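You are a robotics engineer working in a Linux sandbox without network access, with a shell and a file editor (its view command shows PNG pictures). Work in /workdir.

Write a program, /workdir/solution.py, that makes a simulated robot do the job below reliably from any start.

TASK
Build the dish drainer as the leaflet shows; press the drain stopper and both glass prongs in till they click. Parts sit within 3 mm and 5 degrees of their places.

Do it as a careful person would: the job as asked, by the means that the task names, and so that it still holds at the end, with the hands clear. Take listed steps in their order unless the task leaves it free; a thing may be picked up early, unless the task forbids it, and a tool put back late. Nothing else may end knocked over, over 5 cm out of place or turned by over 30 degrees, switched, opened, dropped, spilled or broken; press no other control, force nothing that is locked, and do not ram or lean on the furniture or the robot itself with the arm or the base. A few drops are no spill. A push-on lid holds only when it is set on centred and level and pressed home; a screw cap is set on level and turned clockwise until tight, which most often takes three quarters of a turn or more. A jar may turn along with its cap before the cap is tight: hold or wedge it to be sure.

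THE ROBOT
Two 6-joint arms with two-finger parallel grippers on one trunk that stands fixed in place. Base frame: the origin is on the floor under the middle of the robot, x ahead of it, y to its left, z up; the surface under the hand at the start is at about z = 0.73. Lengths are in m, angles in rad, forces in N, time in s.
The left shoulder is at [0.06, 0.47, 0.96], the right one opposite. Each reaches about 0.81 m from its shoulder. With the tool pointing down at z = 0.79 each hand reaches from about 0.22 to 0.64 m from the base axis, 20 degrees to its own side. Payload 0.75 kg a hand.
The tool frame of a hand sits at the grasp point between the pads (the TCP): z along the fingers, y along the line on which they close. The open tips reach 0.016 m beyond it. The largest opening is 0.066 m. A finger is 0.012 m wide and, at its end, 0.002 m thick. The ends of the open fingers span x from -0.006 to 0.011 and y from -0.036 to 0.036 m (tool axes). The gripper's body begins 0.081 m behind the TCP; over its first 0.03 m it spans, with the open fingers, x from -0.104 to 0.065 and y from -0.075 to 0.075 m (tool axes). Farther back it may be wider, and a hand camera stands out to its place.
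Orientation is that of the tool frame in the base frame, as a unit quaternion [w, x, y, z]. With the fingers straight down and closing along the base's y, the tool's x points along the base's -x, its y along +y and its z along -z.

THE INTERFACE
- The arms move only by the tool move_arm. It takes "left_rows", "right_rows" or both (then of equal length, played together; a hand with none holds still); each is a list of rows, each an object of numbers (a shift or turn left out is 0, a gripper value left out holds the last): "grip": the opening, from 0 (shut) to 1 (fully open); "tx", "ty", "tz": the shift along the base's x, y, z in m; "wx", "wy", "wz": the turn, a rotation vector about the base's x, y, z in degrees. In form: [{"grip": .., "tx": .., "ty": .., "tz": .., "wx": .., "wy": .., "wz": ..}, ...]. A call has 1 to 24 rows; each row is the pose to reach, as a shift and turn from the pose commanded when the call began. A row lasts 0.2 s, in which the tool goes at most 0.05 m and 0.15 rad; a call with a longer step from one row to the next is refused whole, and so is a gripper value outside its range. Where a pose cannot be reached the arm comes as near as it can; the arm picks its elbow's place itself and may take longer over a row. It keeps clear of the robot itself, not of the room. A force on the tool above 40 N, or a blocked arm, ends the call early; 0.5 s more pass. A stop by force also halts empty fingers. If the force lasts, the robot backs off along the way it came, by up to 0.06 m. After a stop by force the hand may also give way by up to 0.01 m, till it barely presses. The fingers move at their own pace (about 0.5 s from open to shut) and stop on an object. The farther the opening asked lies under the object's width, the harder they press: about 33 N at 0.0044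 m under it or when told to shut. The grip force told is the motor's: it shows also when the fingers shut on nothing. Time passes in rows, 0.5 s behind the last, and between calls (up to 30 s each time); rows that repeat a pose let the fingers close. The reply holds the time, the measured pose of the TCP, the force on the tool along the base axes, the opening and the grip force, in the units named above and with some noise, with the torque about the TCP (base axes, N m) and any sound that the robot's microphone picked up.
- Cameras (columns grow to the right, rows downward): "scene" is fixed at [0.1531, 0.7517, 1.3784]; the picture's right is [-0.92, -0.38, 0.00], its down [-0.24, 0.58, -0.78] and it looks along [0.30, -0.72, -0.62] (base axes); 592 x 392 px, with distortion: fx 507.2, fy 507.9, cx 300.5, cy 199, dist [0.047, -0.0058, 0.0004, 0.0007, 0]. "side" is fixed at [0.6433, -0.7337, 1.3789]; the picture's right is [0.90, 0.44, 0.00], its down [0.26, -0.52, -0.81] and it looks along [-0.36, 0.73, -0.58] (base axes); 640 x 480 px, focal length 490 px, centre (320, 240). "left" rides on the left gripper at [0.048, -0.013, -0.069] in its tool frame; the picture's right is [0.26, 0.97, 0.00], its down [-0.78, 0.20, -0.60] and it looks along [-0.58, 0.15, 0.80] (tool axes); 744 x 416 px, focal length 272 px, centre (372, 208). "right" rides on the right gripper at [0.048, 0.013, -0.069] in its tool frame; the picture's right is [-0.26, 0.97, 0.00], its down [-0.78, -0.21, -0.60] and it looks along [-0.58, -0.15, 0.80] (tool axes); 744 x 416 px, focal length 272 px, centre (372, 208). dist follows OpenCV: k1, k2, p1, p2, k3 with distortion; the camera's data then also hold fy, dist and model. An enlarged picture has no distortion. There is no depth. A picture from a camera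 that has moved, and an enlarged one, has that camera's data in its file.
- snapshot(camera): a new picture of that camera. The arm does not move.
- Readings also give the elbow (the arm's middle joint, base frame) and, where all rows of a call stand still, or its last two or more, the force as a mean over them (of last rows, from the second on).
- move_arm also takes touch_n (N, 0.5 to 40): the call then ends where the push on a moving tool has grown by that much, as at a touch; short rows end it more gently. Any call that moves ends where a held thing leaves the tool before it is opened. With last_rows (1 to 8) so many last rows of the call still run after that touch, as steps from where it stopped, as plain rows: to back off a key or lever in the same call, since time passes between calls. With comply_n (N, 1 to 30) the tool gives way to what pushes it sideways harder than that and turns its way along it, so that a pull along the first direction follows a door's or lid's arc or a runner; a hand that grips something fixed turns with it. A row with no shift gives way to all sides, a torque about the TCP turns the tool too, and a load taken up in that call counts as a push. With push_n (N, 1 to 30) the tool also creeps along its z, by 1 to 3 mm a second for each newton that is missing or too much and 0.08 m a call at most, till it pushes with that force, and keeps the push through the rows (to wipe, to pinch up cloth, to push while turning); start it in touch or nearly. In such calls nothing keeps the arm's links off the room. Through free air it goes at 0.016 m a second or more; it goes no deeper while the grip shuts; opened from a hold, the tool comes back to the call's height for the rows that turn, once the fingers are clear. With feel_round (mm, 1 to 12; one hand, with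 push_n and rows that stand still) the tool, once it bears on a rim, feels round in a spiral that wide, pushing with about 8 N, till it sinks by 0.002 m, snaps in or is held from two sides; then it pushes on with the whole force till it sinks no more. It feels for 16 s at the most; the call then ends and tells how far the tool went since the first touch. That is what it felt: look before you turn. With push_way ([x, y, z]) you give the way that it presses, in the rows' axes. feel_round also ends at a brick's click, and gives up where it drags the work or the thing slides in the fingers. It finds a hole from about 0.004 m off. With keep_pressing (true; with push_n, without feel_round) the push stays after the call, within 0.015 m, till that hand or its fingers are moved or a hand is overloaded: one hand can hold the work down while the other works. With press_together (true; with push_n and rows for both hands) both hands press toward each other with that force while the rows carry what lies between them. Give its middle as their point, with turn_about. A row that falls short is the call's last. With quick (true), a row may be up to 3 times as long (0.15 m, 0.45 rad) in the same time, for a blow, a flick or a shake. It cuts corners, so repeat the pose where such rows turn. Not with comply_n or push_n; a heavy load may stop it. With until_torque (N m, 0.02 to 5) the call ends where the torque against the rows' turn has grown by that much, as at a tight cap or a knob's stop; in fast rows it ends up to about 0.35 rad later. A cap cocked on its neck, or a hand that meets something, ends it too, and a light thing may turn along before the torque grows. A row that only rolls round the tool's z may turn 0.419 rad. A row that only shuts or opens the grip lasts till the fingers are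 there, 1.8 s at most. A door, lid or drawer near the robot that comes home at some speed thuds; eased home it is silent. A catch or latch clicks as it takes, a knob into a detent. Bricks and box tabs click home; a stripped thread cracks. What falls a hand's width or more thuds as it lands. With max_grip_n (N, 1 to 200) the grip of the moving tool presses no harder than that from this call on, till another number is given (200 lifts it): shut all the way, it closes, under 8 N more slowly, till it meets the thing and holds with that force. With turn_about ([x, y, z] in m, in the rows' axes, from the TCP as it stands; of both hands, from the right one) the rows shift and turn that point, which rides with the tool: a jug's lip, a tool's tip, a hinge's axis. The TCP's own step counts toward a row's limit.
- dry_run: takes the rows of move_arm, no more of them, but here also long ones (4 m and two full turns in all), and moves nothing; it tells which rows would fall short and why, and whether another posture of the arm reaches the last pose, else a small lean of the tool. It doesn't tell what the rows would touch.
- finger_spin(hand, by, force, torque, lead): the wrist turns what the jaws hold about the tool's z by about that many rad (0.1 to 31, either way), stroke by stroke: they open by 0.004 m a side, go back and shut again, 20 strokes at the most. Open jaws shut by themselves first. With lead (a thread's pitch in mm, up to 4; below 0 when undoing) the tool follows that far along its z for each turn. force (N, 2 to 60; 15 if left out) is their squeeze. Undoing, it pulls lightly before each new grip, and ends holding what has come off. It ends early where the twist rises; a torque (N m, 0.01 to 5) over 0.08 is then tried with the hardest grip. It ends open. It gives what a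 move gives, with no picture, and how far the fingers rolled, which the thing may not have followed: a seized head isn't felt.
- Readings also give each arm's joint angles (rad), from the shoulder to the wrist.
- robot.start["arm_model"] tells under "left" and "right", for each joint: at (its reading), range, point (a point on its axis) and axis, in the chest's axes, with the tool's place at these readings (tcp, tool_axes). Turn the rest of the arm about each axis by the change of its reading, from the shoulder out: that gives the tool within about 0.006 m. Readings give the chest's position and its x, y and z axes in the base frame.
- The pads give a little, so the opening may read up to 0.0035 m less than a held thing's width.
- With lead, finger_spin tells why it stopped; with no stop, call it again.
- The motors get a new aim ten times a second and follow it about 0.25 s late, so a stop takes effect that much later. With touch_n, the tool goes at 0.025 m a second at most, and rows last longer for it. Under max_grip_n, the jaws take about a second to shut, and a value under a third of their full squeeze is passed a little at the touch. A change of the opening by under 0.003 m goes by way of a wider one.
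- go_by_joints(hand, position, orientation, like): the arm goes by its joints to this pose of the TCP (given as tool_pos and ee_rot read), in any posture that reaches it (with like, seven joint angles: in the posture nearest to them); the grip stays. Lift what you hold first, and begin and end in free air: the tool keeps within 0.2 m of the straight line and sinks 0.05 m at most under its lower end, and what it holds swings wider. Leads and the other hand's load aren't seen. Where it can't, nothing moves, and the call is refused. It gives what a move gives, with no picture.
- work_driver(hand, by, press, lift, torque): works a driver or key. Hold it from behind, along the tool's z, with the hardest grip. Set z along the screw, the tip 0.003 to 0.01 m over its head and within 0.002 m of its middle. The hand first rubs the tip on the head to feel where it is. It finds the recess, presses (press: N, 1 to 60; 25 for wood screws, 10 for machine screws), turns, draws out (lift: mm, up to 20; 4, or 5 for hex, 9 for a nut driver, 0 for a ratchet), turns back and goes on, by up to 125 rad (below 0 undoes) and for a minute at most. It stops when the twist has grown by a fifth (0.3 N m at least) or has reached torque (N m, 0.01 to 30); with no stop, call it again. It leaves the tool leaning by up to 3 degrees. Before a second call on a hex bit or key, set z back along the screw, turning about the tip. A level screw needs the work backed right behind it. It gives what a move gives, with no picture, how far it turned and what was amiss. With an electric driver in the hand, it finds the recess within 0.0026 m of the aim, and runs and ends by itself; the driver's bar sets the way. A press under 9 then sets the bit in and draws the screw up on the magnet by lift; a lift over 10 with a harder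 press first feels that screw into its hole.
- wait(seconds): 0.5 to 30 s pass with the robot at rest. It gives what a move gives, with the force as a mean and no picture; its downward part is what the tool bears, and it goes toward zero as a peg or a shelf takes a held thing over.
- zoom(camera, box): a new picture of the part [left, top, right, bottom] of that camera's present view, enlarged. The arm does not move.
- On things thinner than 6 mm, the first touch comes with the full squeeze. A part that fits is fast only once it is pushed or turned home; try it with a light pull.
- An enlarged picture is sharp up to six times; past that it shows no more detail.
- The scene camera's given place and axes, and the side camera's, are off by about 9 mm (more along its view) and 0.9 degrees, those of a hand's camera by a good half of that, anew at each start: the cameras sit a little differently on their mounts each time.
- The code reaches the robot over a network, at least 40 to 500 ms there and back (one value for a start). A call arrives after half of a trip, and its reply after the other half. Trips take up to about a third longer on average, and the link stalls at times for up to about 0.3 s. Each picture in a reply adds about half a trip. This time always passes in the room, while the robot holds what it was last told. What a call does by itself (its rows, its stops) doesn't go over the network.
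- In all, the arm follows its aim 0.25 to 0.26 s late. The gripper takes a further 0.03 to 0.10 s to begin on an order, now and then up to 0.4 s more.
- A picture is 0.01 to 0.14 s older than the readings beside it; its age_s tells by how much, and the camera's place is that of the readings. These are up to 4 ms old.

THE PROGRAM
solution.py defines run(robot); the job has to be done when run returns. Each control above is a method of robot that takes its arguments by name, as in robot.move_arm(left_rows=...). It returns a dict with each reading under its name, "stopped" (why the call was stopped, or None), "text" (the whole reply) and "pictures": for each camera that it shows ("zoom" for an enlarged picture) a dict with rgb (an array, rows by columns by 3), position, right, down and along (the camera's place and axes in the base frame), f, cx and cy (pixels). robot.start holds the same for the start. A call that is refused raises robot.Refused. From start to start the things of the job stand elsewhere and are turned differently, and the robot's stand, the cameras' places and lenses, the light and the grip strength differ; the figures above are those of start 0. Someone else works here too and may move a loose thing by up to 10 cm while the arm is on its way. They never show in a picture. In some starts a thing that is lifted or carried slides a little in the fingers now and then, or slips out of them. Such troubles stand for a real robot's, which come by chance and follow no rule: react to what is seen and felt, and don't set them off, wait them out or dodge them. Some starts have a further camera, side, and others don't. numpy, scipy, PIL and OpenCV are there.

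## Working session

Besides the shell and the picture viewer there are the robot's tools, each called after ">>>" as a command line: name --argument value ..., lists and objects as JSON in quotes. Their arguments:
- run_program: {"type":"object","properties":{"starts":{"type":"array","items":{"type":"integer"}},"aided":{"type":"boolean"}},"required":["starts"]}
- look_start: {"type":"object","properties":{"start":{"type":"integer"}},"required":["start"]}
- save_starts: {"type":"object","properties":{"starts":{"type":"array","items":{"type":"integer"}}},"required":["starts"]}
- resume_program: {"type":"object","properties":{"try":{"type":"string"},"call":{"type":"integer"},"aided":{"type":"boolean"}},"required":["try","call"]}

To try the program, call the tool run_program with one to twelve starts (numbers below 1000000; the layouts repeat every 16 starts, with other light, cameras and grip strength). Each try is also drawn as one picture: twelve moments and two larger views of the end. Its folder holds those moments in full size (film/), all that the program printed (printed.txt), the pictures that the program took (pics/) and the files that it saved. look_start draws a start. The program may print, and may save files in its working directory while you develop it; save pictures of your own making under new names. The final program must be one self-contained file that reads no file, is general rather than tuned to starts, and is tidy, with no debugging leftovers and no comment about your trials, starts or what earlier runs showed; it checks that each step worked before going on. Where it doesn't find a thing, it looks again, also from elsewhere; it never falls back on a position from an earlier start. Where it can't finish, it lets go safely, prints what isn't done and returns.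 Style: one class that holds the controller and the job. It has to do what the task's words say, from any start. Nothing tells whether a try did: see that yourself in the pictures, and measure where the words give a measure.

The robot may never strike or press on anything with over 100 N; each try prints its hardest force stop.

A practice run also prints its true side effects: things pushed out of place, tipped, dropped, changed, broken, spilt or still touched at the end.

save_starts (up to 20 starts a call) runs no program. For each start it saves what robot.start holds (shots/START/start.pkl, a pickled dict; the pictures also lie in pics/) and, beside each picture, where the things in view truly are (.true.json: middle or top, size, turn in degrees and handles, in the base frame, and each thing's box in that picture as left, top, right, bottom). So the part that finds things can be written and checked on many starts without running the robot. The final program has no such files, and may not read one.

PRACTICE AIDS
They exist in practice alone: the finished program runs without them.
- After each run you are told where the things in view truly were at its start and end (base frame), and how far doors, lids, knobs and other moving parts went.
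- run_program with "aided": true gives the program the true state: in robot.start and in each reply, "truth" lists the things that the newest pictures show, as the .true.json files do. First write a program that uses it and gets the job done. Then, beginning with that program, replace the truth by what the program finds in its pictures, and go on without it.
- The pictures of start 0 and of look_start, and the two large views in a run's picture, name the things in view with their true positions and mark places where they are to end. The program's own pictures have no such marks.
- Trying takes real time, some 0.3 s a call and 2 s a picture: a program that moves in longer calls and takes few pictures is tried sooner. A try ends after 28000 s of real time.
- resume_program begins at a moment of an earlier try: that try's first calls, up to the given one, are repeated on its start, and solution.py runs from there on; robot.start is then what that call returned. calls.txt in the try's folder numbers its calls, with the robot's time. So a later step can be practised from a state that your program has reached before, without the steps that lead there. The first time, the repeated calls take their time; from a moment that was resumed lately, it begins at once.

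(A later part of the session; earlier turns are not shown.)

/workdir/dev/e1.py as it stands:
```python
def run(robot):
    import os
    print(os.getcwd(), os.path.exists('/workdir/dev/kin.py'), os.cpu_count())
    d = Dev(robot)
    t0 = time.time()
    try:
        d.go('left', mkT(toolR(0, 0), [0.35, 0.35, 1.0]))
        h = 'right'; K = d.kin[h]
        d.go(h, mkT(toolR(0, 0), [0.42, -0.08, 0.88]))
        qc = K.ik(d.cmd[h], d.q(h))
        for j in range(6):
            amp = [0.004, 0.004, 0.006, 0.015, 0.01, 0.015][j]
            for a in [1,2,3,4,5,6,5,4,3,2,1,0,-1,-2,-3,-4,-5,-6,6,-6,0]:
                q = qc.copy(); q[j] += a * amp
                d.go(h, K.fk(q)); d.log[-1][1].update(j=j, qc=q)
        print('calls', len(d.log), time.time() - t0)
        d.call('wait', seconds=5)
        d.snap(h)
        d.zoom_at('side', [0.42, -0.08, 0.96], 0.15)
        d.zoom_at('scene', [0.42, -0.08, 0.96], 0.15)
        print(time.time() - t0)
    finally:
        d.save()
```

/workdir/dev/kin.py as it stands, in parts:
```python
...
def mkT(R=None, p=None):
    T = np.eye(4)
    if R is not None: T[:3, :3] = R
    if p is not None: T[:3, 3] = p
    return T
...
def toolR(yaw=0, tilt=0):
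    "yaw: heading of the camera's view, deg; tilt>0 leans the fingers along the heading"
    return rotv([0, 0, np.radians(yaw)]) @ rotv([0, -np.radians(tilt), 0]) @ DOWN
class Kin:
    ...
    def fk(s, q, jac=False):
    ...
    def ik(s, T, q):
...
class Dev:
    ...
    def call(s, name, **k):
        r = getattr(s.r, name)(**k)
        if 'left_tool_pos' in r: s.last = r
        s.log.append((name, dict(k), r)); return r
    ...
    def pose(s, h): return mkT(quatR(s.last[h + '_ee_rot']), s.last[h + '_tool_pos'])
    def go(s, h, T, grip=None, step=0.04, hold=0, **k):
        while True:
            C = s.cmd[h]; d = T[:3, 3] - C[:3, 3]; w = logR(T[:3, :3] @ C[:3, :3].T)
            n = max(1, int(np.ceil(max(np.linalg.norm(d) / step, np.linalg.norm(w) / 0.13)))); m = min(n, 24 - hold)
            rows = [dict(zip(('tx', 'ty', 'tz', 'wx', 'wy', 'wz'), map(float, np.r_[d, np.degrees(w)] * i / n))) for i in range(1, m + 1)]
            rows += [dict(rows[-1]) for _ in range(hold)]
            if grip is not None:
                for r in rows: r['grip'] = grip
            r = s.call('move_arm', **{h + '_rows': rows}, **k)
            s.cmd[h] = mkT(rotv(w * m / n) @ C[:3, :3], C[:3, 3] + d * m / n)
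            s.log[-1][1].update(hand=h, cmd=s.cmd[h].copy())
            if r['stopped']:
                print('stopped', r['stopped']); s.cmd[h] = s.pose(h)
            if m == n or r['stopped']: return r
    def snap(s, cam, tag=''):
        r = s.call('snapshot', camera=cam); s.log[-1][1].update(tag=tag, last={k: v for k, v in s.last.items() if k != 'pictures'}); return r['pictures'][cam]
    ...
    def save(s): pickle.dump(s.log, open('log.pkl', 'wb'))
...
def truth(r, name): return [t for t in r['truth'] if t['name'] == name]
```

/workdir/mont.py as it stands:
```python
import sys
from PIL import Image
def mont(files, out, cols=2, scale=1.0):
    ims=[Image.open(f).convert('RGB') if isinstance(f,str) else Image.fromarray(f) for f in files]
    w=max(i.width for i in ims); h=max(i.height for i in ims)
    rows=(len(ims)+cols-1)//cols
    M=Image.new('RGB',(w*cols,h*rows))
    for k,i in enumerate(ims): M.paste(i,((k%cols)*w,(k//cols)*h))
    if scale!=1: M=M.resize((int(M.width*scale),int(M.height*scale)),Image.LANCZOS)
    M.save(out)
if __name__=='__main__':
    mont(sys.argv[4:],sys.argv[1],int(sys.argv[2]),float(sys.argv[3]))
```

View /workdir/tmp/a.png

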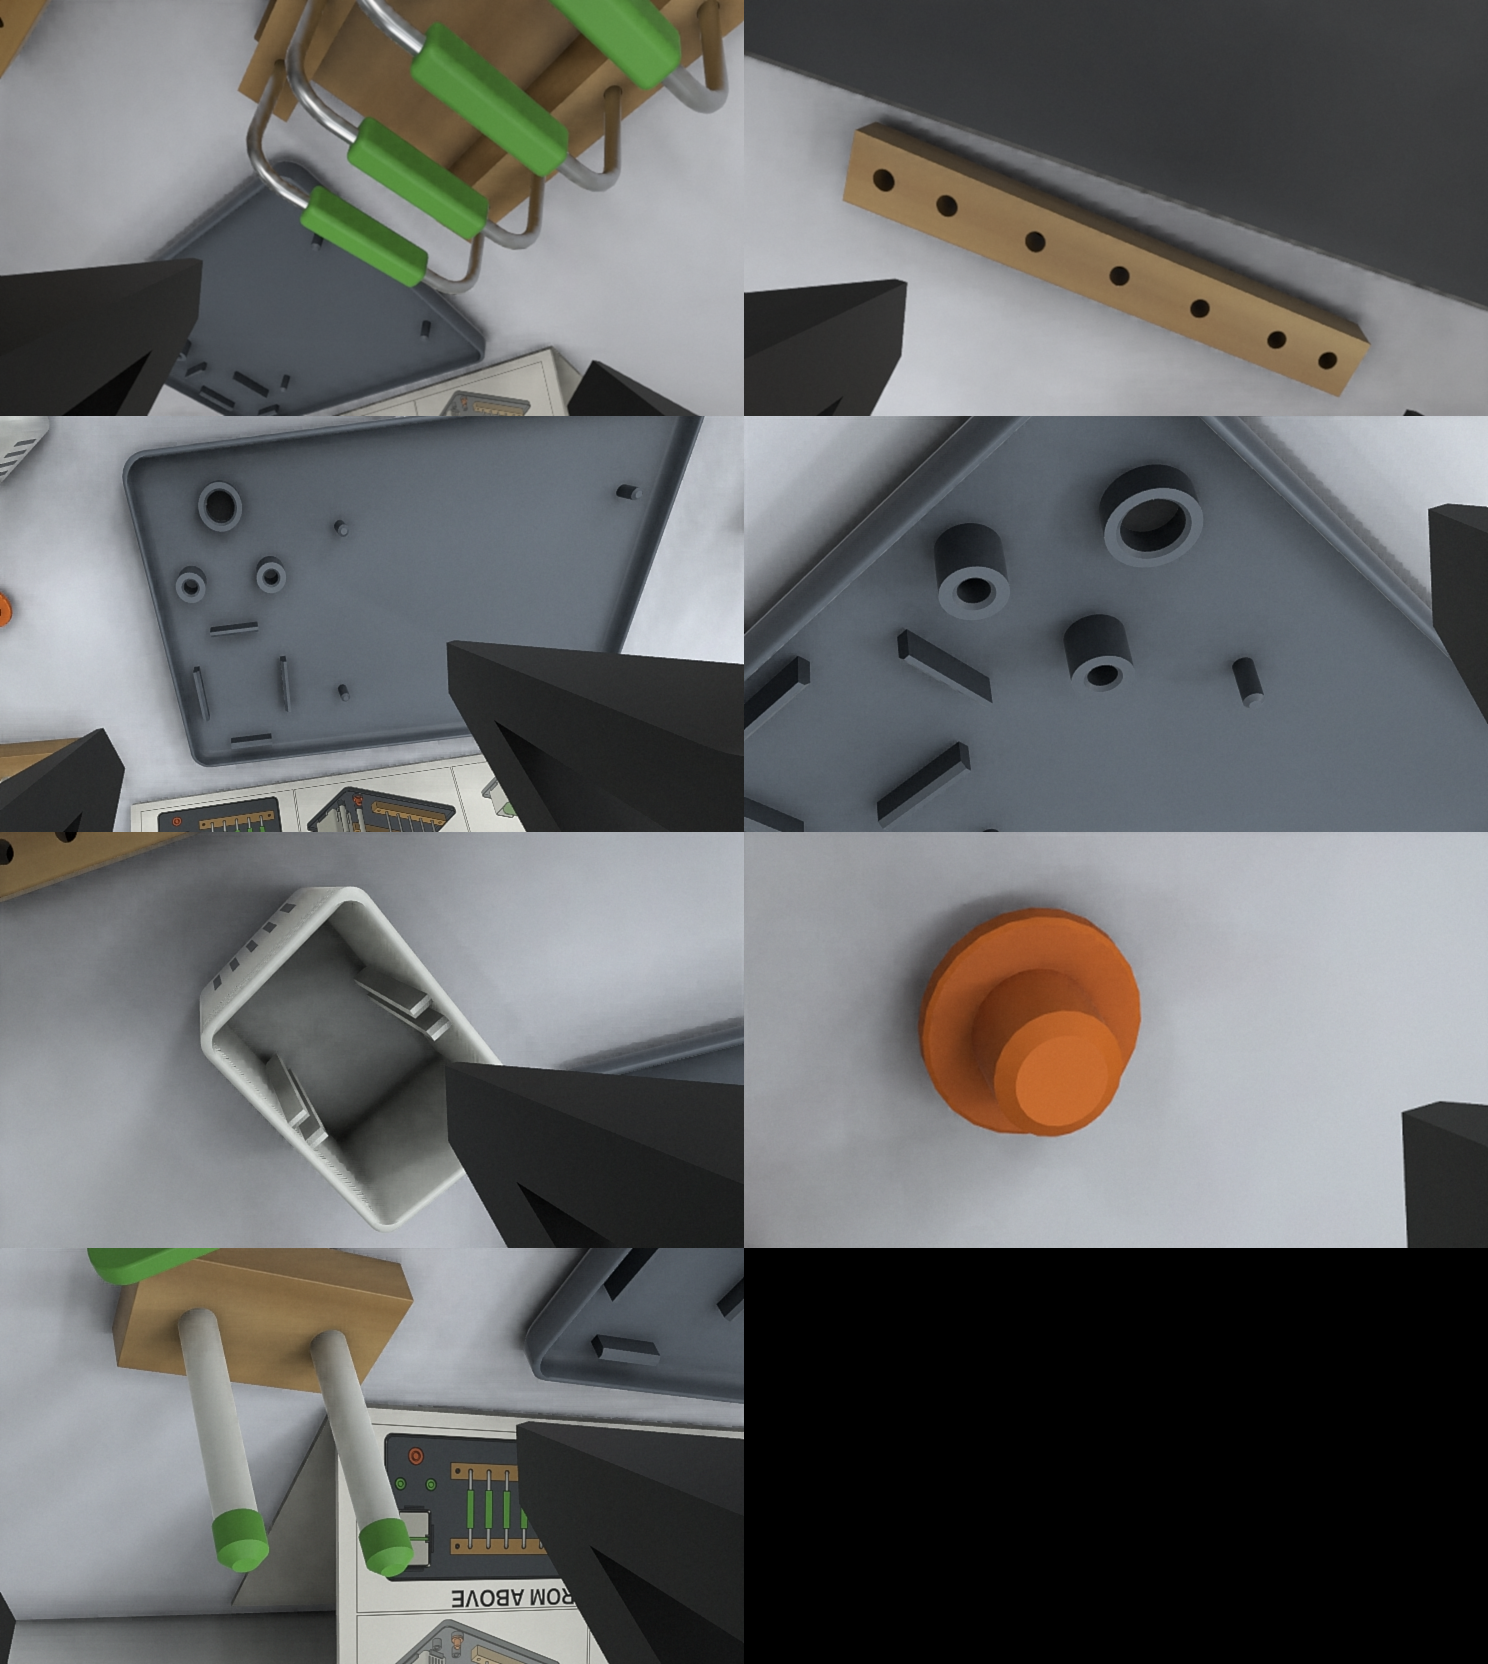

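```bash
cd /workdir; python3 - <<'EOF'
import sys,glob; sys.path.insert(0,'dev')
from kin import *
from mont import mont
np.set_printoptions(precision=1,suppress=True,linewidth=200)
L=pickle.load(open(sorted(glob.glob('runs/*/log.pkl'))[-1],'rb'))
keys=set(L[0][2])
for i,(n,k,r) in enumerate(L):
    if n=='move_arm':
        h=k['hand']; print(i,h,r['time_s'],1e3*(k['cmd'][:3,3]-r[h+'_tool_pos']),r[h+'_joint angles'],{a:b for a,b in r.items() if a not in keys and 'allow' not in a})
L=pickle.load(open(sorted(glob.glob('runs/*/log.pkl'))[-2],'rb'))
Z=[(i,k['tag'],r['pictures']['zoom']['rgb']) for i,(n,k,r) in enumerate(L) if n=='zoom']
mont([z[2][:392,100:500] for z in Z[7:12]+Z[13:15]+Z[16:]],'tmp/a.png',4)
EOF
```

```text
1 left 1.8 [ 4.  -5.6  0.1] [0.716, 0.456, 0.0, 1.321, 0.007, 1.372, 0.195] {}
3 left 4.8 [-0.9  1.3  0.8] [-0.124, -0.391, 0.0, 2.386, 0.478, 1.037, -1.398] {}
6 left 8.7 [ 3.  -1.9 -1.3] [0.255, -0.223, 0.0, 2.155, 0.009, 1.201, 0.248] {}
8 left 11.2 [-3.1 -4.3 -3.8] [0.979, -0.312, 0.0, 2.293, -0.005, 1.164, 0.986] {}
11 left 14.3 [ 3.5  0.3 -0.5] [0.365, -0.333, 0.0, 2.114, 0.0, 1.353, 0.36] {}
12 right 16.1 [ 51.1  38.2 -24.5] [1.009, 0.915, 0.0, 0.244, 0.002, 1.965, 0.908] {'right hand out of reach, approached as far as the arm can': 'row 3 (row 3: the arm is stretched; short by 0.026 m and 0.035 rad)'}
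15 right 20.1 [ 50.9  39.6 -13.1] [0.904, 0.063, 0.0, 1.972, 0.094, 0.799, -0.131] {}
18 right 24.2 [ 52.8  41.1 -20.4] [0.888, 0.056, 0.0, 1.829, 0.138, 1.368, 0.92] {}
21 right 26.8 [ 52.   37.  -26.6] [0.74, 0.112, 0.0, 1.841, 0.014, 1.18, 0.806] {}
24 right 30.4 [ 51.   39.6 -13.5] [0.536, -0.066, 0.0, 2.143, 0.023, 0.571, 0.059] {}
37 right 40.4 [ 51.   42.6 -20.6] [0.803, 0.496, 0.0, 1.262, 0.0, 1.379, 0.867] {}
38 right 42.1 [ 49.6  40.9 -25.3] [0.803, 0.654, 0.0, 1.428, 0.0, 1.052, 0.874] {}
40 right 44.7 [ 50.8  40.9 -23.8] [0.805, 0.728, 0.0, 1.447, 0.0, 0.96, 0.874] {}
42 right 47.0 [ 51.9  40.9 -21.9] [0.806, 0.73, 0.0, 1.454, 0.005, 0.948, 0.874] {'left_mean force': [-2.4, 0.47, 0.12], 'right_mean force': [2.89, 2.68, 4.19]}
44 right 50.2 [53.8 46.6 -6.3] [0.923, 0.635, 0.0, 1.703, 0.005, 0.827, 0.99] {}
45 right 52.1 [54.8 46.4 -6.6] [0.925, 0.634, 0.0, 1.705, 0.005, 0.827, 0.991] {'left_mean force': [-1.92, 0.41, 0.18], 'right_mean force': [0.73, 1.33, 0.07], 'heard': 'thud, thud'}
46 right 54.1 [52.8 42.2 -4. ] [0.927, 0.337, 0.0, 1.47, 0.007, 1.361, 0.993] {}
```

View /workdir/tmp/a.png

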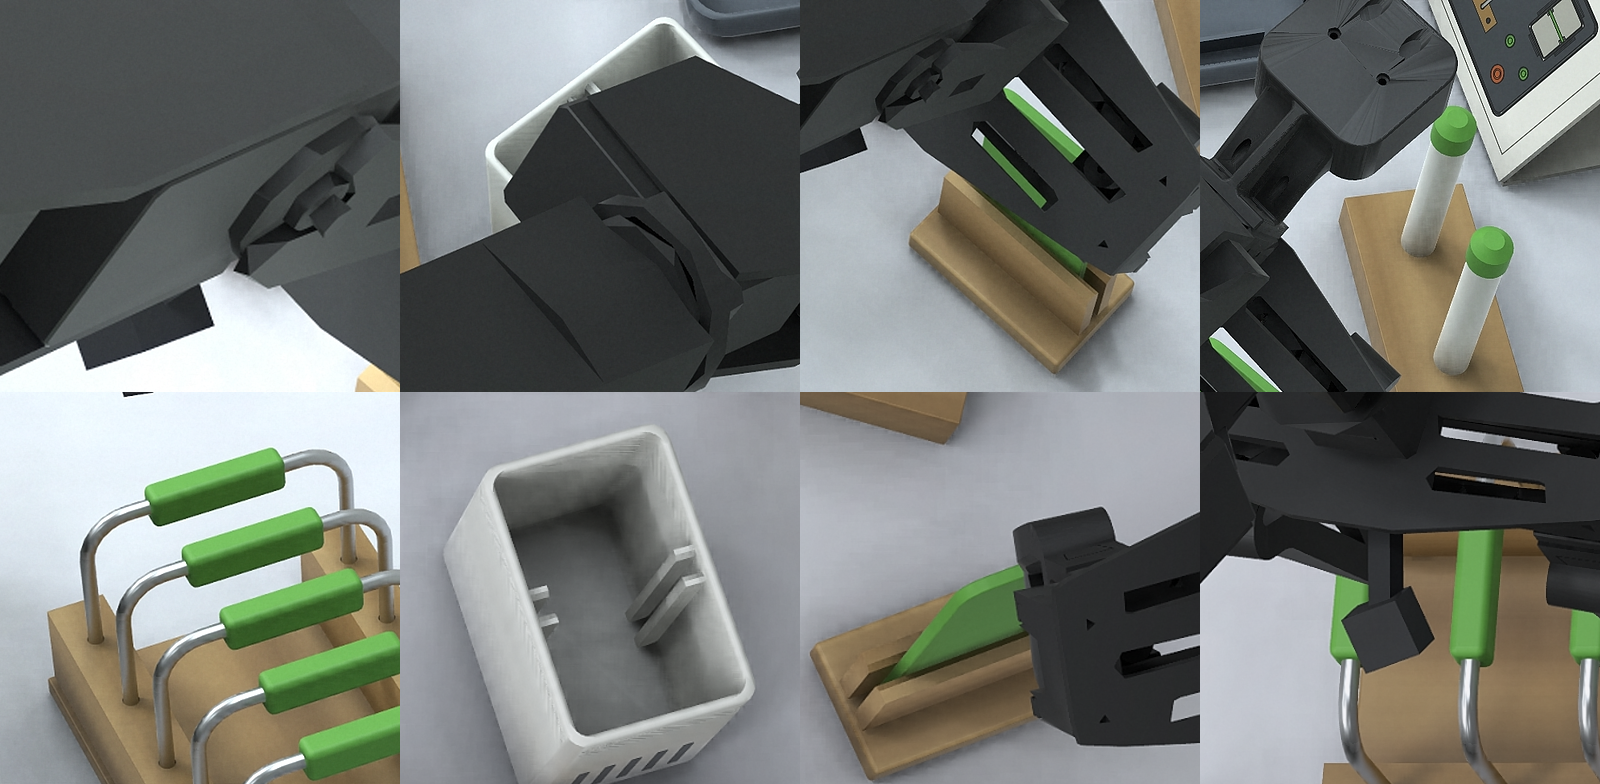

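```bash
cd /workdir; python3 - <<'EOF'
s=open('dev/kin.py').read()
s=s.replace("            if r['stopped']:\n","            if r['stopped'] or any('out of reach' in x for x in r):\n").replace("print('stopped', r['stopped']); s.cmd[h] = s.pose(h)","print('stopped', r['stopped'], [v for x, v in r.items() if 'reach' in x]); s.cmd[h] = s.pose(h); return r")
open('dev/kin.py','w').write(s)
EOF
cat > dev/e3.py <<'EOF'
def run(robot):
    d = Dev(robot); st = robot.start
    t0 = time.time()
    try:
        c = lambda n, i=0: np.array(truth(st, n)[i]['centre'])
        B = c('drainer base')
        mode = {0.452: 0, 0.468: 1, 0.42: 2, 0.458: 3}[round(B[0], 3)]
        h = 'right'; R = toolR(0, 0)
        d.go('left', mkT(toolR(0, 0), [0.3, 0.38, 1.0]))
        if mode == 0:
            P = B + [0, -0.158, 0]
            d.go(h, mkT(R, [P[0], P[1], 0.92]), grip=0.6)
            d.go(h, mkT(R, [P[0], P[1], 0.79])); d.snap(h, 'base')
            r = d.go(h, mkT(R, [P[0], P[1], 0.745]), step=0.01); d.snap(h, 'base'); print(r[h + '_tool_pos'], r[h + '_force'])
            r = d.go(h, d.cmd[h], grip=0, hold=2); print(r[h + '_tool_pos'], r[h + '_force'], r[h + '_grip_width'])
            d.snap(h, 'base')
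            r = d.go(h, mkT(R, [P[0] - 0.075, P[1], 0.748]), step=0.01); print(r[h + '_tool_pos'], r[h + '_force'], r[h + '_grip_width'])
            d.go(h, d.cmd[h], grip=0.3, hold=1)
            d.go(h, mkT(R, [P[0] - 0.075, P[1], 0.95]))
        elif mode == 1:
            P = B + [-0.03, -0.1, 0.12]
            d.go(h, mkT(R, P + [0, 0, 0.08])); d.go(h, mkT(R, P))
            for i in range(5): d.go(h, d.cmd[h])
            for i in range(4): d.call('wait', seconds=0.5)
            for i in range(20): d.go(h, mkT(R, P - [0, 0, 0.003 * (i + 1)]))
            P = d.cmd[h][:3, 3].copy()
            for e in ([1, 0, 0], [0, 1, 0]):
                for i in [1,2,3,4,5,4,3,2,1,0]: d.go(h, mkT(R, P + 0.001 * i * np.array(e)))
        elif mode == 2:
            K = d.kin[h]
            P = B + [-0.03, -0.1, 0.11]
            d.go(h, mkT(R, P + [0, 0, 0.08])); d.go(h, mkT(R, P)); d.snap(h, 'base'); d.snap(h, 'base')
            qc = K.ik(d.cmd[h], d.q(h))
            for j in range(6):
                for a in (1, -1):
                    q = qc.copy(); q[j] += a * 0.08
                    d.go(h, K.fk(q)); d.go(h, K.fk(qc), step=0.015); d.snap(h, 'base')
        elif mode == 3:
            for yaw in (-40, 10, 60, 110):
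                for tilt in (-25, 0, 35):
                    R = toolR(yaw, tilt); P = B + [0, -0.09, 0]
                    T = mkT(R, P - R @ [-0.02, 0, 0.16])
                    d.go(h, mkT(d.cmd[h][:3, :3], [0.33, -0.17, 0.95])); d.go(h, mkT(R, [0.33, -0.17, 0.95]))
                    if T[0, 3] < 0.47:
                        d.go(h, T); d.snap(h, 'base')
        print(time.time() - t0)
    finally:
        d.save()
EOF
cat dev/kin.py dev/e3.py > solution.py
```

```text
(no output)
```

>>> run_program --starts '[15,8,6,5]' --aided true

```text
start 15: the program ran to its end; ended at 14 s after 11 calls; force stops 0; side effects: none; picture: runs/007_start15/film.png
truly, at the start (base frame, m): drainer base middle [0.452, 0.084, 0.742], turned -92.0 degrees; drainer rail middle [0.224, 0.268, 0.741], turned 86.0 degrees; drainer rail middle [0.213, -0.151, 0.741], turned 89.0 degrees; plate hoop middle [0.335, 0.473, 0.789], turned -77.0 degrees; plate hoop middle [0.343, 0.436, 0.789], turned -77.0 degrees; plate hoop middle [0.352, 0.398, 0.789], turned -77.0 degrees; plate hoop middle [0.36, 0.361, 0.789], turned -77.0 degrees; plate hoop middle [0.368, 0.324, 0.789], turned -77.0 degrees; cutlery cup middle [0.3, -0.148, 0.775], turned -62.0 degrees; cup divider middle [0.436, -0.257, 0.792], turned -57.0 degrees; glass prong middle [0.542, -0.173, 0.793], turned 86.0 degrees; glass prong middle [0.538, -0.225, 0.793], turned 86.0 degrees; drain stopper middle [0.409, -0.18, 0.743], turned 121.0 degrees; hoop holder middle [0.352, 0.398, 0.752], turned -77.0 degrees; divider rack middle [0.436, -0.257, 0.75], turned -57.0 degrees; prong holder middle [0.54, -0.199, 0.74], turned -94.0 degrees
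truly, at the end (base frame, m): drainer base middle [0.392, 0.084, 0.742], turned -92.0 degrees; drainer rail middle [0.224, 0.268, 0.741], turned 86.0 degrees; drainer rail middle [0.213, -0.151, 0.741], turned 89.0 degrees; plate hoop middle [0.335, 0.473, 0.789], turned -77.0 degrees; plate hoop middle [0.343, 0.436, 0.789], turned -77.0 degrees; plate hoop middle [0.352, 0.398, 0.789], turned -77.0 degrees; plate hoop middle [0.36, 0.361, 0.789], turned -77.0 degrees; plate hoop middle [0.368, 0.324, 0.789], turned -77.0 degrees; cutlery cup middle [0.3, -0.148, 0.775], turned -62.0 degrees; cup divider middle [0.436, -0.257, 0.792], turned -57.0 degrees; glass prong middle [0.542, -0.173, 0.793], turned 86.0 degrees; glass prong middle [0.538, -0.225, 0.793], turned 86.0 degrees; drain stopper middle [0.409, -0.18, 0.743], turned 121.0 degrees; hoop holder middle [0.352, 0.398, 0.752], turned -77.0 degrees; divider rack middle [0.436, -0.257, 0.75], turned -57.0 degrees; prong holder middle [0.54, -0.199, 0.74], turned -94.0 degrees
[0.4503, -0.0758, 0.7532] [-1.9, -2.3, 6.7]
[0.4517, -0.0764, 0.7538] [-6.6, -7.3, 8.4] 0.003
[0.3885, -0.0813, 0.7539] [19.3, 11.4, 3.3] 0.003
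22.14392399787903

start 8: the program ran to its end; ended at 54 s after 52 calls; force stops 0; side effects: none; picture: runs/007_start8/film.png
truly, at the start (base frame, m): drainer base middle [0.468, -0.022, 0.742], turned -89.0 degrees; drainer rail middle [0.299, 0.111, 0.741], turned -80.0 degrees; drainer rail middle [0.328, -0.118, 0.741], turned -90.0 degrees; plate hoop middle [0.499, 0.406, 0.789], turned -96.0 degrees; plate hoop middle [0.495, 0.369, 0.789], turned -96.0 degrees; plate hoop middle [0.491, 0.331, 0.789], turned -96.0 degrees; plate hoop middle [0.487, 0.293, 0.789], turned -96.0 degrees; plate hoop middle [0.484, 0.255, 0.789], turned -96.0 degrees; cutlery cup middle [0.338, -0.343, 0.775], turned -115.0 degrees; cup divider middle [0.435, -0.386, 0.792], turned -97.0 degrees; glass prong middle [0.568, -0.276, 0.793], turned 91.0 degrees; glass prong middle [0.568, -0.328, 0.793], turned 91.0 degrees; drain stopper middle [0.283, -0.251, 0.743], turned -162.0 degrees; hoop holder middle [0.491, 0.331, 0.752], turned -96.0 degrees; divider rack middle [0.435, -0.386, 0.75], turned -97.0 degrees; prong holder middle [0.568, -0.302, 0.74], turned -89.0 degrees
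truly, at the end (base frame, m): drainer base middle [0.468, -0.022, 0.742], turned -89.0 degrees; drainer rail middle [0.299, 0.111, 0.741], turned -80.0 degrees; drainer rail middle [0.328, -0.118, 0.741], turned -90.0 degrees; plate hoop middle [0.499, 0.406, 0.789], turned -96.0 degrees; plate hoop middle [0.495, 0.369, 0.789], turned -96.0 degrees; plate hoop middle [0.491, 0.331, 0.789], turned -96.0 degrees; plate hoop middle [0.487, 0.293, 0.789], turned -96.0 degrees; plate hoop middle [0.484, 0.255, 0.789], turned -96.0 degrees; cutlery cup middle [0.338, -0.343, 0.775], turned -115.0 degrees; cup divider middle [0.435, -0.386, 0.792], turned -97.0 degrees; glass prong middle [0.568, -0.276, 0.793], turned 91.0 degrees; glass prong middle [0.568, -0.328, 0.793], turned 91.0 degrees; drain stopper middle [0.283, -0.251, 0.743], turned -162.0 degrees; prong holder middle [0.568, -0.302, 0.74], turned -89.0 degrees; divider rack middle [0.435, -0.386, 0.75], turned -97.0 degrees; leaflet middle [0.709, 0.059, 0.863], turned -89.0 degrees
57.100348234176636

start 6: the program ran to its end; ended at 28 s after 41 calls; force stops 0; side effects: none; picture: runs/007_start6/film.png
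truly, at the start (base frame, m): drainer base middle [0.42, -0.047, 0.742], turned -89.0 degrees; drainer rail middle [0.269, 0.088, 0.741], turned 89.0 degrees; drainer rail middle [0.263, -0.155, 0.741], turned -84.0 degrees; plate hoop middle [0.481, 0.342, 0.789], turned -107.0 degrees; plate hoop middle [0.47, 0.306, 0.789], turned -107.0 degrees; plate hoop middle [0.459, 0.269, 0.789], turned -107.0 degrees; plate hoop middle [0.449, 0.233, 0.789], turned -107.0 degrees; plate hoop middle [0.438, 0.196, 0.789], turned -107.0 degrees; cutlery cup middle [0.307, -0.379, 0.775], turned 8.0 degrees; cup divider middle [0.435, -0.37, 0.792], turned -85.0 degrees; glass prong middle [0.522, -0.333, 0.793], turned 87.0 degrees; glass prong middle [0.519, -0.385, 0.793], turned 87.0 degrees; drain stopper middle [0.235, -0.287, 0.743], turned -136.0 degrees; hoop holder middle [0.459, 0.269, 0.752], turned -107.0 degrees; divider rack middle [0.435, -0.37, 0.75], turned -85.0 degrees; leaflet middle [0.678, -0.093, 0.863], turned -89.0 degrees
truly, at the end (base frame, m): drainer base middle [0.42, -0.047, 0.742], turned -89.0 degrees; drainer rail middle [0.269, 0.088, 0.741], turned 89.0 degrees; drainer rail middle [0.263, -0.155, 0.741], turned -84.0 degrees; plate hoop middle [0.481, 0.342, 0.789], turned -107.0 degrees; plate hoop middle [0.47, 0.306, 0.789], turned -107.0 degrees; plate hoop middle [0.459, 0.269, 0.789], turned -107.0 degrees; plate hoop middle [0.449, 0.233, 0.789], turned -107.0 degrees; plate hoop middle [0.438, 0.196, 0.789], turned -107.0 degrees; cutlery cup middle [0.307, -0.379, 0.775], turned 8.0 degrees; cup divider middle [0.435, -0.37, 0.792], turned -85.0 degrees; glass prong middle [0.522, -0.333, 0.793], turned 87.0 degrees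; glass prong middle [0.519, -0.385, 0.793], turned 87.0 degrees; drain stopper middle [0.235, -0.287, 0.743], turned -136.0 degrees; divider rack middle [0.435, -0.37, 0.75], turned -85.0 degrees; prong holder middle [0.52, -0.359, 0.74], turned -93.0 degrees; leaflet middle [0.678, -0.093, 0.863], turned -89.0 degrees
44.72796559333801

start 5: the program ran to its end; ended at 53 s after 41 calls; force stops 0; side effects: none; picture: runs/007_start5/film.png
truly, at the start (base frame, m): drainer base middle [0.458, -0.071, 0.742], turned -88.0 degrees; drainer rail middle [0.271, 0.098, 0.741], turned 116.0 degrees; drainer rail middle [0.271, -0.167, 0.741], turned -109.0 degrees; plate hoop middle [0.495, 0.345, 0.789], turned -71.0 degrees; plate hoop middle [0.507, 0.309, 0.789], turned -71.0 degrees; plate hoop middle [0.52, 0.273, 0.789], turned -71.0 degrees; plate hoop middle [0.532, 0.237, 0.789], turned -71.0 degrees; plate hoop middle [0.545, 0.201, 0.789], turned -71.0 degrees; cutlery cup middle [0.294, -0.419, 0.775], turned -78.0 degrees; cup divider middle [0.285, -0.318, 0.792], turned -96.0 degrees; glass prong middle [0.549, -0.337, 0.793], turned 62.0 degrees; glass prong middle [0.524, -0.383, 0.793], turned 62.0 degrees; drain stopper middle [0.412, -0.439, 0.743], turned -85.0 degrees; divider rack middle [0.285, -0.318, 0.75], turned -96.0 degrees; hoop holder middle [0.52, 0.273, 0.752], turned -71.0 degrees; prong holder middle [0.537, -0.36, 0.74], turned -118.0 degrees
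truly, at the end (base frame, m): drainer base middle [0.458, -0.071, 0.742], turned -88.0 degrees; drainer rail middle [0.271, 0.098, 0.741], turned 116.0 degrees; drainer rail middle [0.271, -0.167, 0.741], turned -109.0 degrees; plate hoop middle [0.495, 0.345, 0.789], turned -71.0 degrees; plate hoop middle [0.507, 0.309, 0.789], turned -71.0 degrees; plate hoop middle [0.52, 0.273, 0.789], turned -71.0 degrees; plate hoop middle [0.532, 0.237, 0.789], turned -71.0 degrees; plate hoop middle [0.545, 0.201, 0.789], turned -71.0 degrees; cutlery cup middle [0.294, -0.419, 0.775], turned -78.0 degrees; cup divider middle [0.285, -0.318, 0.792], turned -96.0 degrees; glass prong middle [0.549, -0.337, 0.793], turned 62.0 degrees; glass prong middle [0.524, -0.383, 0.793], turned 62.0 degrees; drain stopper middle [0.412, -0.439, 0.743], turned -85.0 degrees; divider rack middle [0.285, -0.318, 0.75], turned -96.0 degrees; prong holder middle [0.537, -0.36, 0.74], turned -118.0 degrees; hoop holder middle [0.52, 0.273, 0.752], turned -71.0 degrees
64.71549415588379
```

```bash
cd /workdir; python3 - <<'EOF'
import sys,glob; sys.path.insert(0,'dev')
from kin import *
np.set_printoptions(precision=1,suppress=True,linewidth=200)
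L=pickle.load(open('runs/007_start8/log.pkl','rb'))
st=L[0][2]; h='right'
K=Kin(st['arm_model'][h],np.array(st['chest position']))
for n,k,r in L[3:]:
        q=np.array(r[h+'_joint angles'])[[0,1,3,4,5,6]]
        if 'cmd' in k: C=k['cmd']; qc=K.ik(C,q)
        print(n[0],np.round(1e3*(qc-q)).astype(int),1e3*(C[:3,3]-r[h+'_tool_pos']),1e3*np.array(r[h+'_tool_pos']),np.round(r[h+'_force']).astype(int))
EOF
```

```text
m [  6  24 -15  -4  -1   5] [ 0.   3.2 -8.9] [ 438.  -125.2  870.9] [2 2 5]
m [  6  23 -18  -4   5   5] [-0.3  3.  -7.1] [ 438.3 -125.   869.1] [2 2 6]
m [  6  23 -18  -4   6   5] [-0.2  3.1 -6.7] [ 438.2 -125.1  868.7] [0 1 5]
m [  6  23 -18  -4   6   5] [ 0.   3.4 -6.4] [ 438.  -125.4  868.4] [1 1 5]
m [  6  23 -18  -4   6   5] [ 0.1  3.5 -6.1] [ 437.9 -125.5  868.1] [0 0 4]
m [  7  21 -20  -4   6   5] [ 0.2  3.6 -5.9] [ 437.8 -125.6  867.9] [0 0 4]
w [  7  21 -20  -4   6   5] [ 0.2  3.7 -5.6] [ 437.8 -125.7  867.6] [-1  0  4]
w [  7  21 -20  -4   6   5] [ 0.3  3.8 -5.3] [ 437.7 -125.8  867.3] [-1 -1  4]
w [  7  21 -20  -4   6   5] [ 0.4  3.8 -5.1] [ 437.6 -125.8  867.1] [-2 -1  3]
w [  7  21 -22  -4   6   5] [ 0.4  3.9 -4.5] [ 437.6 -125.9  866.5] [-2 -1  4]
m [  7  23 -19  -4   6   5] [-0.3  3.4 -6.9] [ 438.3 -125.4  865.9] [1 2 5]
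m [  7  22 -15  -4   5   5] [-0.5  2.7 -7.1] [ 438.5 -124.7  863.1] [2 2 6]
m [  6  24 -18  -4   5   5] [-0.1  2.8 -7.4] [ 438.1 -124.8  860.4] [3 2 5]
m [  6  25 -22  -4   9   5] [ 0.3  2.6 -6.6] [ 437.7 -124.6  856.6] [2 2 5]
m [  6  22 -19  -4   8   5] [ 0.6  2.5 -5.9] [ 437.4 -124.5  852.9] [-1 -1  4]
m [  6  21 -16  -4   6   5] [ 0.1  2.4 -6.3] [ 437.9 -124.4  850.3] [0 0 5]
m [  4  23 -19  -4   7   5] [ 0.4  2.5 -6.3] [ 437.6 -124.5  847.3] [3 2 5]
m [  4  23 -17  -4   7   5] [ 0.1  2.1 -7.1] [ 437.9 -124.1  845.1] [2 1 5]
m [  4  21 -17  -6   5   5] [-0.1  2.1 -6.7] [ 438.1 -124.1  841.7] [0 0 5]
m [  4  24 -21  -6   8   5] [ 0.5  2.4 -6.7] [ 437.5 -124.4  838.7] [2 0 5]
m [  4  24 -23  -6   8   5] [ 1.1  2.8 -6.3] [ 436.9 -124.8  835.3] [0 0 5]
m [  4  26 -23  -6   8   5] [ 1.   2.5 -6.8] [ 437.  -124.5  832.8] [1 1 6]
m [  4  22 -20  -6   5   5] [ 1.3  2.4 -5.5] [ 436.7 -124.4  828.5] [-4 -2  4]
m [  4  24 -21  -6   7   5] [ 1.3  1.9 -7. ] [ 436.7 -123.9  827. ] [ 0 -1  4]
m [  4  26 -19  -6   6   5] [ 1.   1.8 -7.8] [ 437.  -123.8  824.8] [2 2 6]
m [  4  22 -19  -6   3   5] [ 1.3  2.1 -6. ] [ 436.7 -124.1  820. ] [-6 -4  5]
m [  4  22 -19  -6   7   5] [ 0.4  1.3 -7. ] [ 437.6 -123.3  818. ] [1 1 6]
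m [  4  26 -22  -6   9   5] [ 1.   1.7 -7.4] [ 437.  -123.7  815.4] [3 2 6]
m [  4  22 -21  -6   7   5] [ 1.   2.  -5.9] [ 437.  -124.   810.9] [-1  0  6]
m [  4  22 -19  -6   8   5] [ 0.5  1.7 -6.4] [ 437.5 -123.7  808.4] [0 1 5]
m [  3  23 -24  -6  10   4] [ 2.1  1.8 -5.1] [ 436.9 -123.8  807.1] [-5 -6  4]
m [  2  21 -28  -6  12   3] [ 3.4  2.2 -3.5] [ 436.6 -124.2  805.5] [-11 -10   4]
m [  0  23 -31  -6  14   1] [ 4.1  2.  -3.3] [ 436.9 -124.   805.3] [-13 -12   3]
m [ -1  21 -33  -6  17   0] [ 4.4  1.7 -2.9] [ 437.6 -123.7  804.9] [-13 -12   1]
m [  0  21 -33  -6  18  -1] [ 4.3  1.5 -2.7] [ 438.7 -123.5  804.7] [-14 -12   2]
m [  1  19 -29  -6  16   0] [ 3.2  1.5 -2.7] [ 438.8 -123.5  804.7] [-9 -7  2]
m [  2  17 -23  -6  13   2] [ 2.2  1.5 -2.6] [ 438.8 -123.5  804.6] [-1 -1  4]
m [  4  14 -21  -6  11   4] [ 1.7  2.2 -1.8] [ 438.3 -124.2  803.8] [6 4 3]
m [  5  12 -22  -6   9   4] [ 2.   3.  -0.6] [ 437.  -125.   802.6] [6 4 2]
m [  4   9 -23  -6  10   5] [2.2 3.6 0.9] [ 435.8 -125.6  801.1] [7 6 0]
m [  6  12 -27  -6  12   7] [2.4 4.6 1. ] [ 435.6 -125.6  801. ] [-2 -1  0]
m [  5  14 -32  -6  14   8] [2.7 5.2 1.1] [ 435.3 -125.2  800.9] [0 0 1]
m [  7  16 -30  -6  16   8] [ 2.1  4.8 -0.1] [ 435.9 -123.8  802.1] [-11 -11   2]
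m [  6  18 -31  -6  16   9] [ 1.5  4.7 -1.2] [ 436.5 -122.7  803.2] [-13 -12   1]
m [  7  19 -31  -6  17   8] [ 1.7  5.2 -1.7] [ 436.3 -122.2  803.7] [-13 -12   2]
m [  6  17 -27  -6  13   7] [ 1.7  4.  -1.8] [ 436.3 -122.   803.8] [-12 -11   1]
m [  5  15 -23  -6  11   6] [ 1.7  2.9 -1.9] [ 436.3 -121.9  803.9] [-4 -4  2]
m [  2  13 -19  -6   9   4] [ 1.8  1.9 -1.7] [ 436.2 -121.9  803.7] [4 3 2]
m [  2  11 -20  -6   9   3] [2.9 1.9 0. ] [ 435.1 -122.9  802. ] [5 6 2]
m [  0   8 -16  -6   7   1] [3.  1.  0.2] [ 435.  -123.   801.8] [6 6 1]
```

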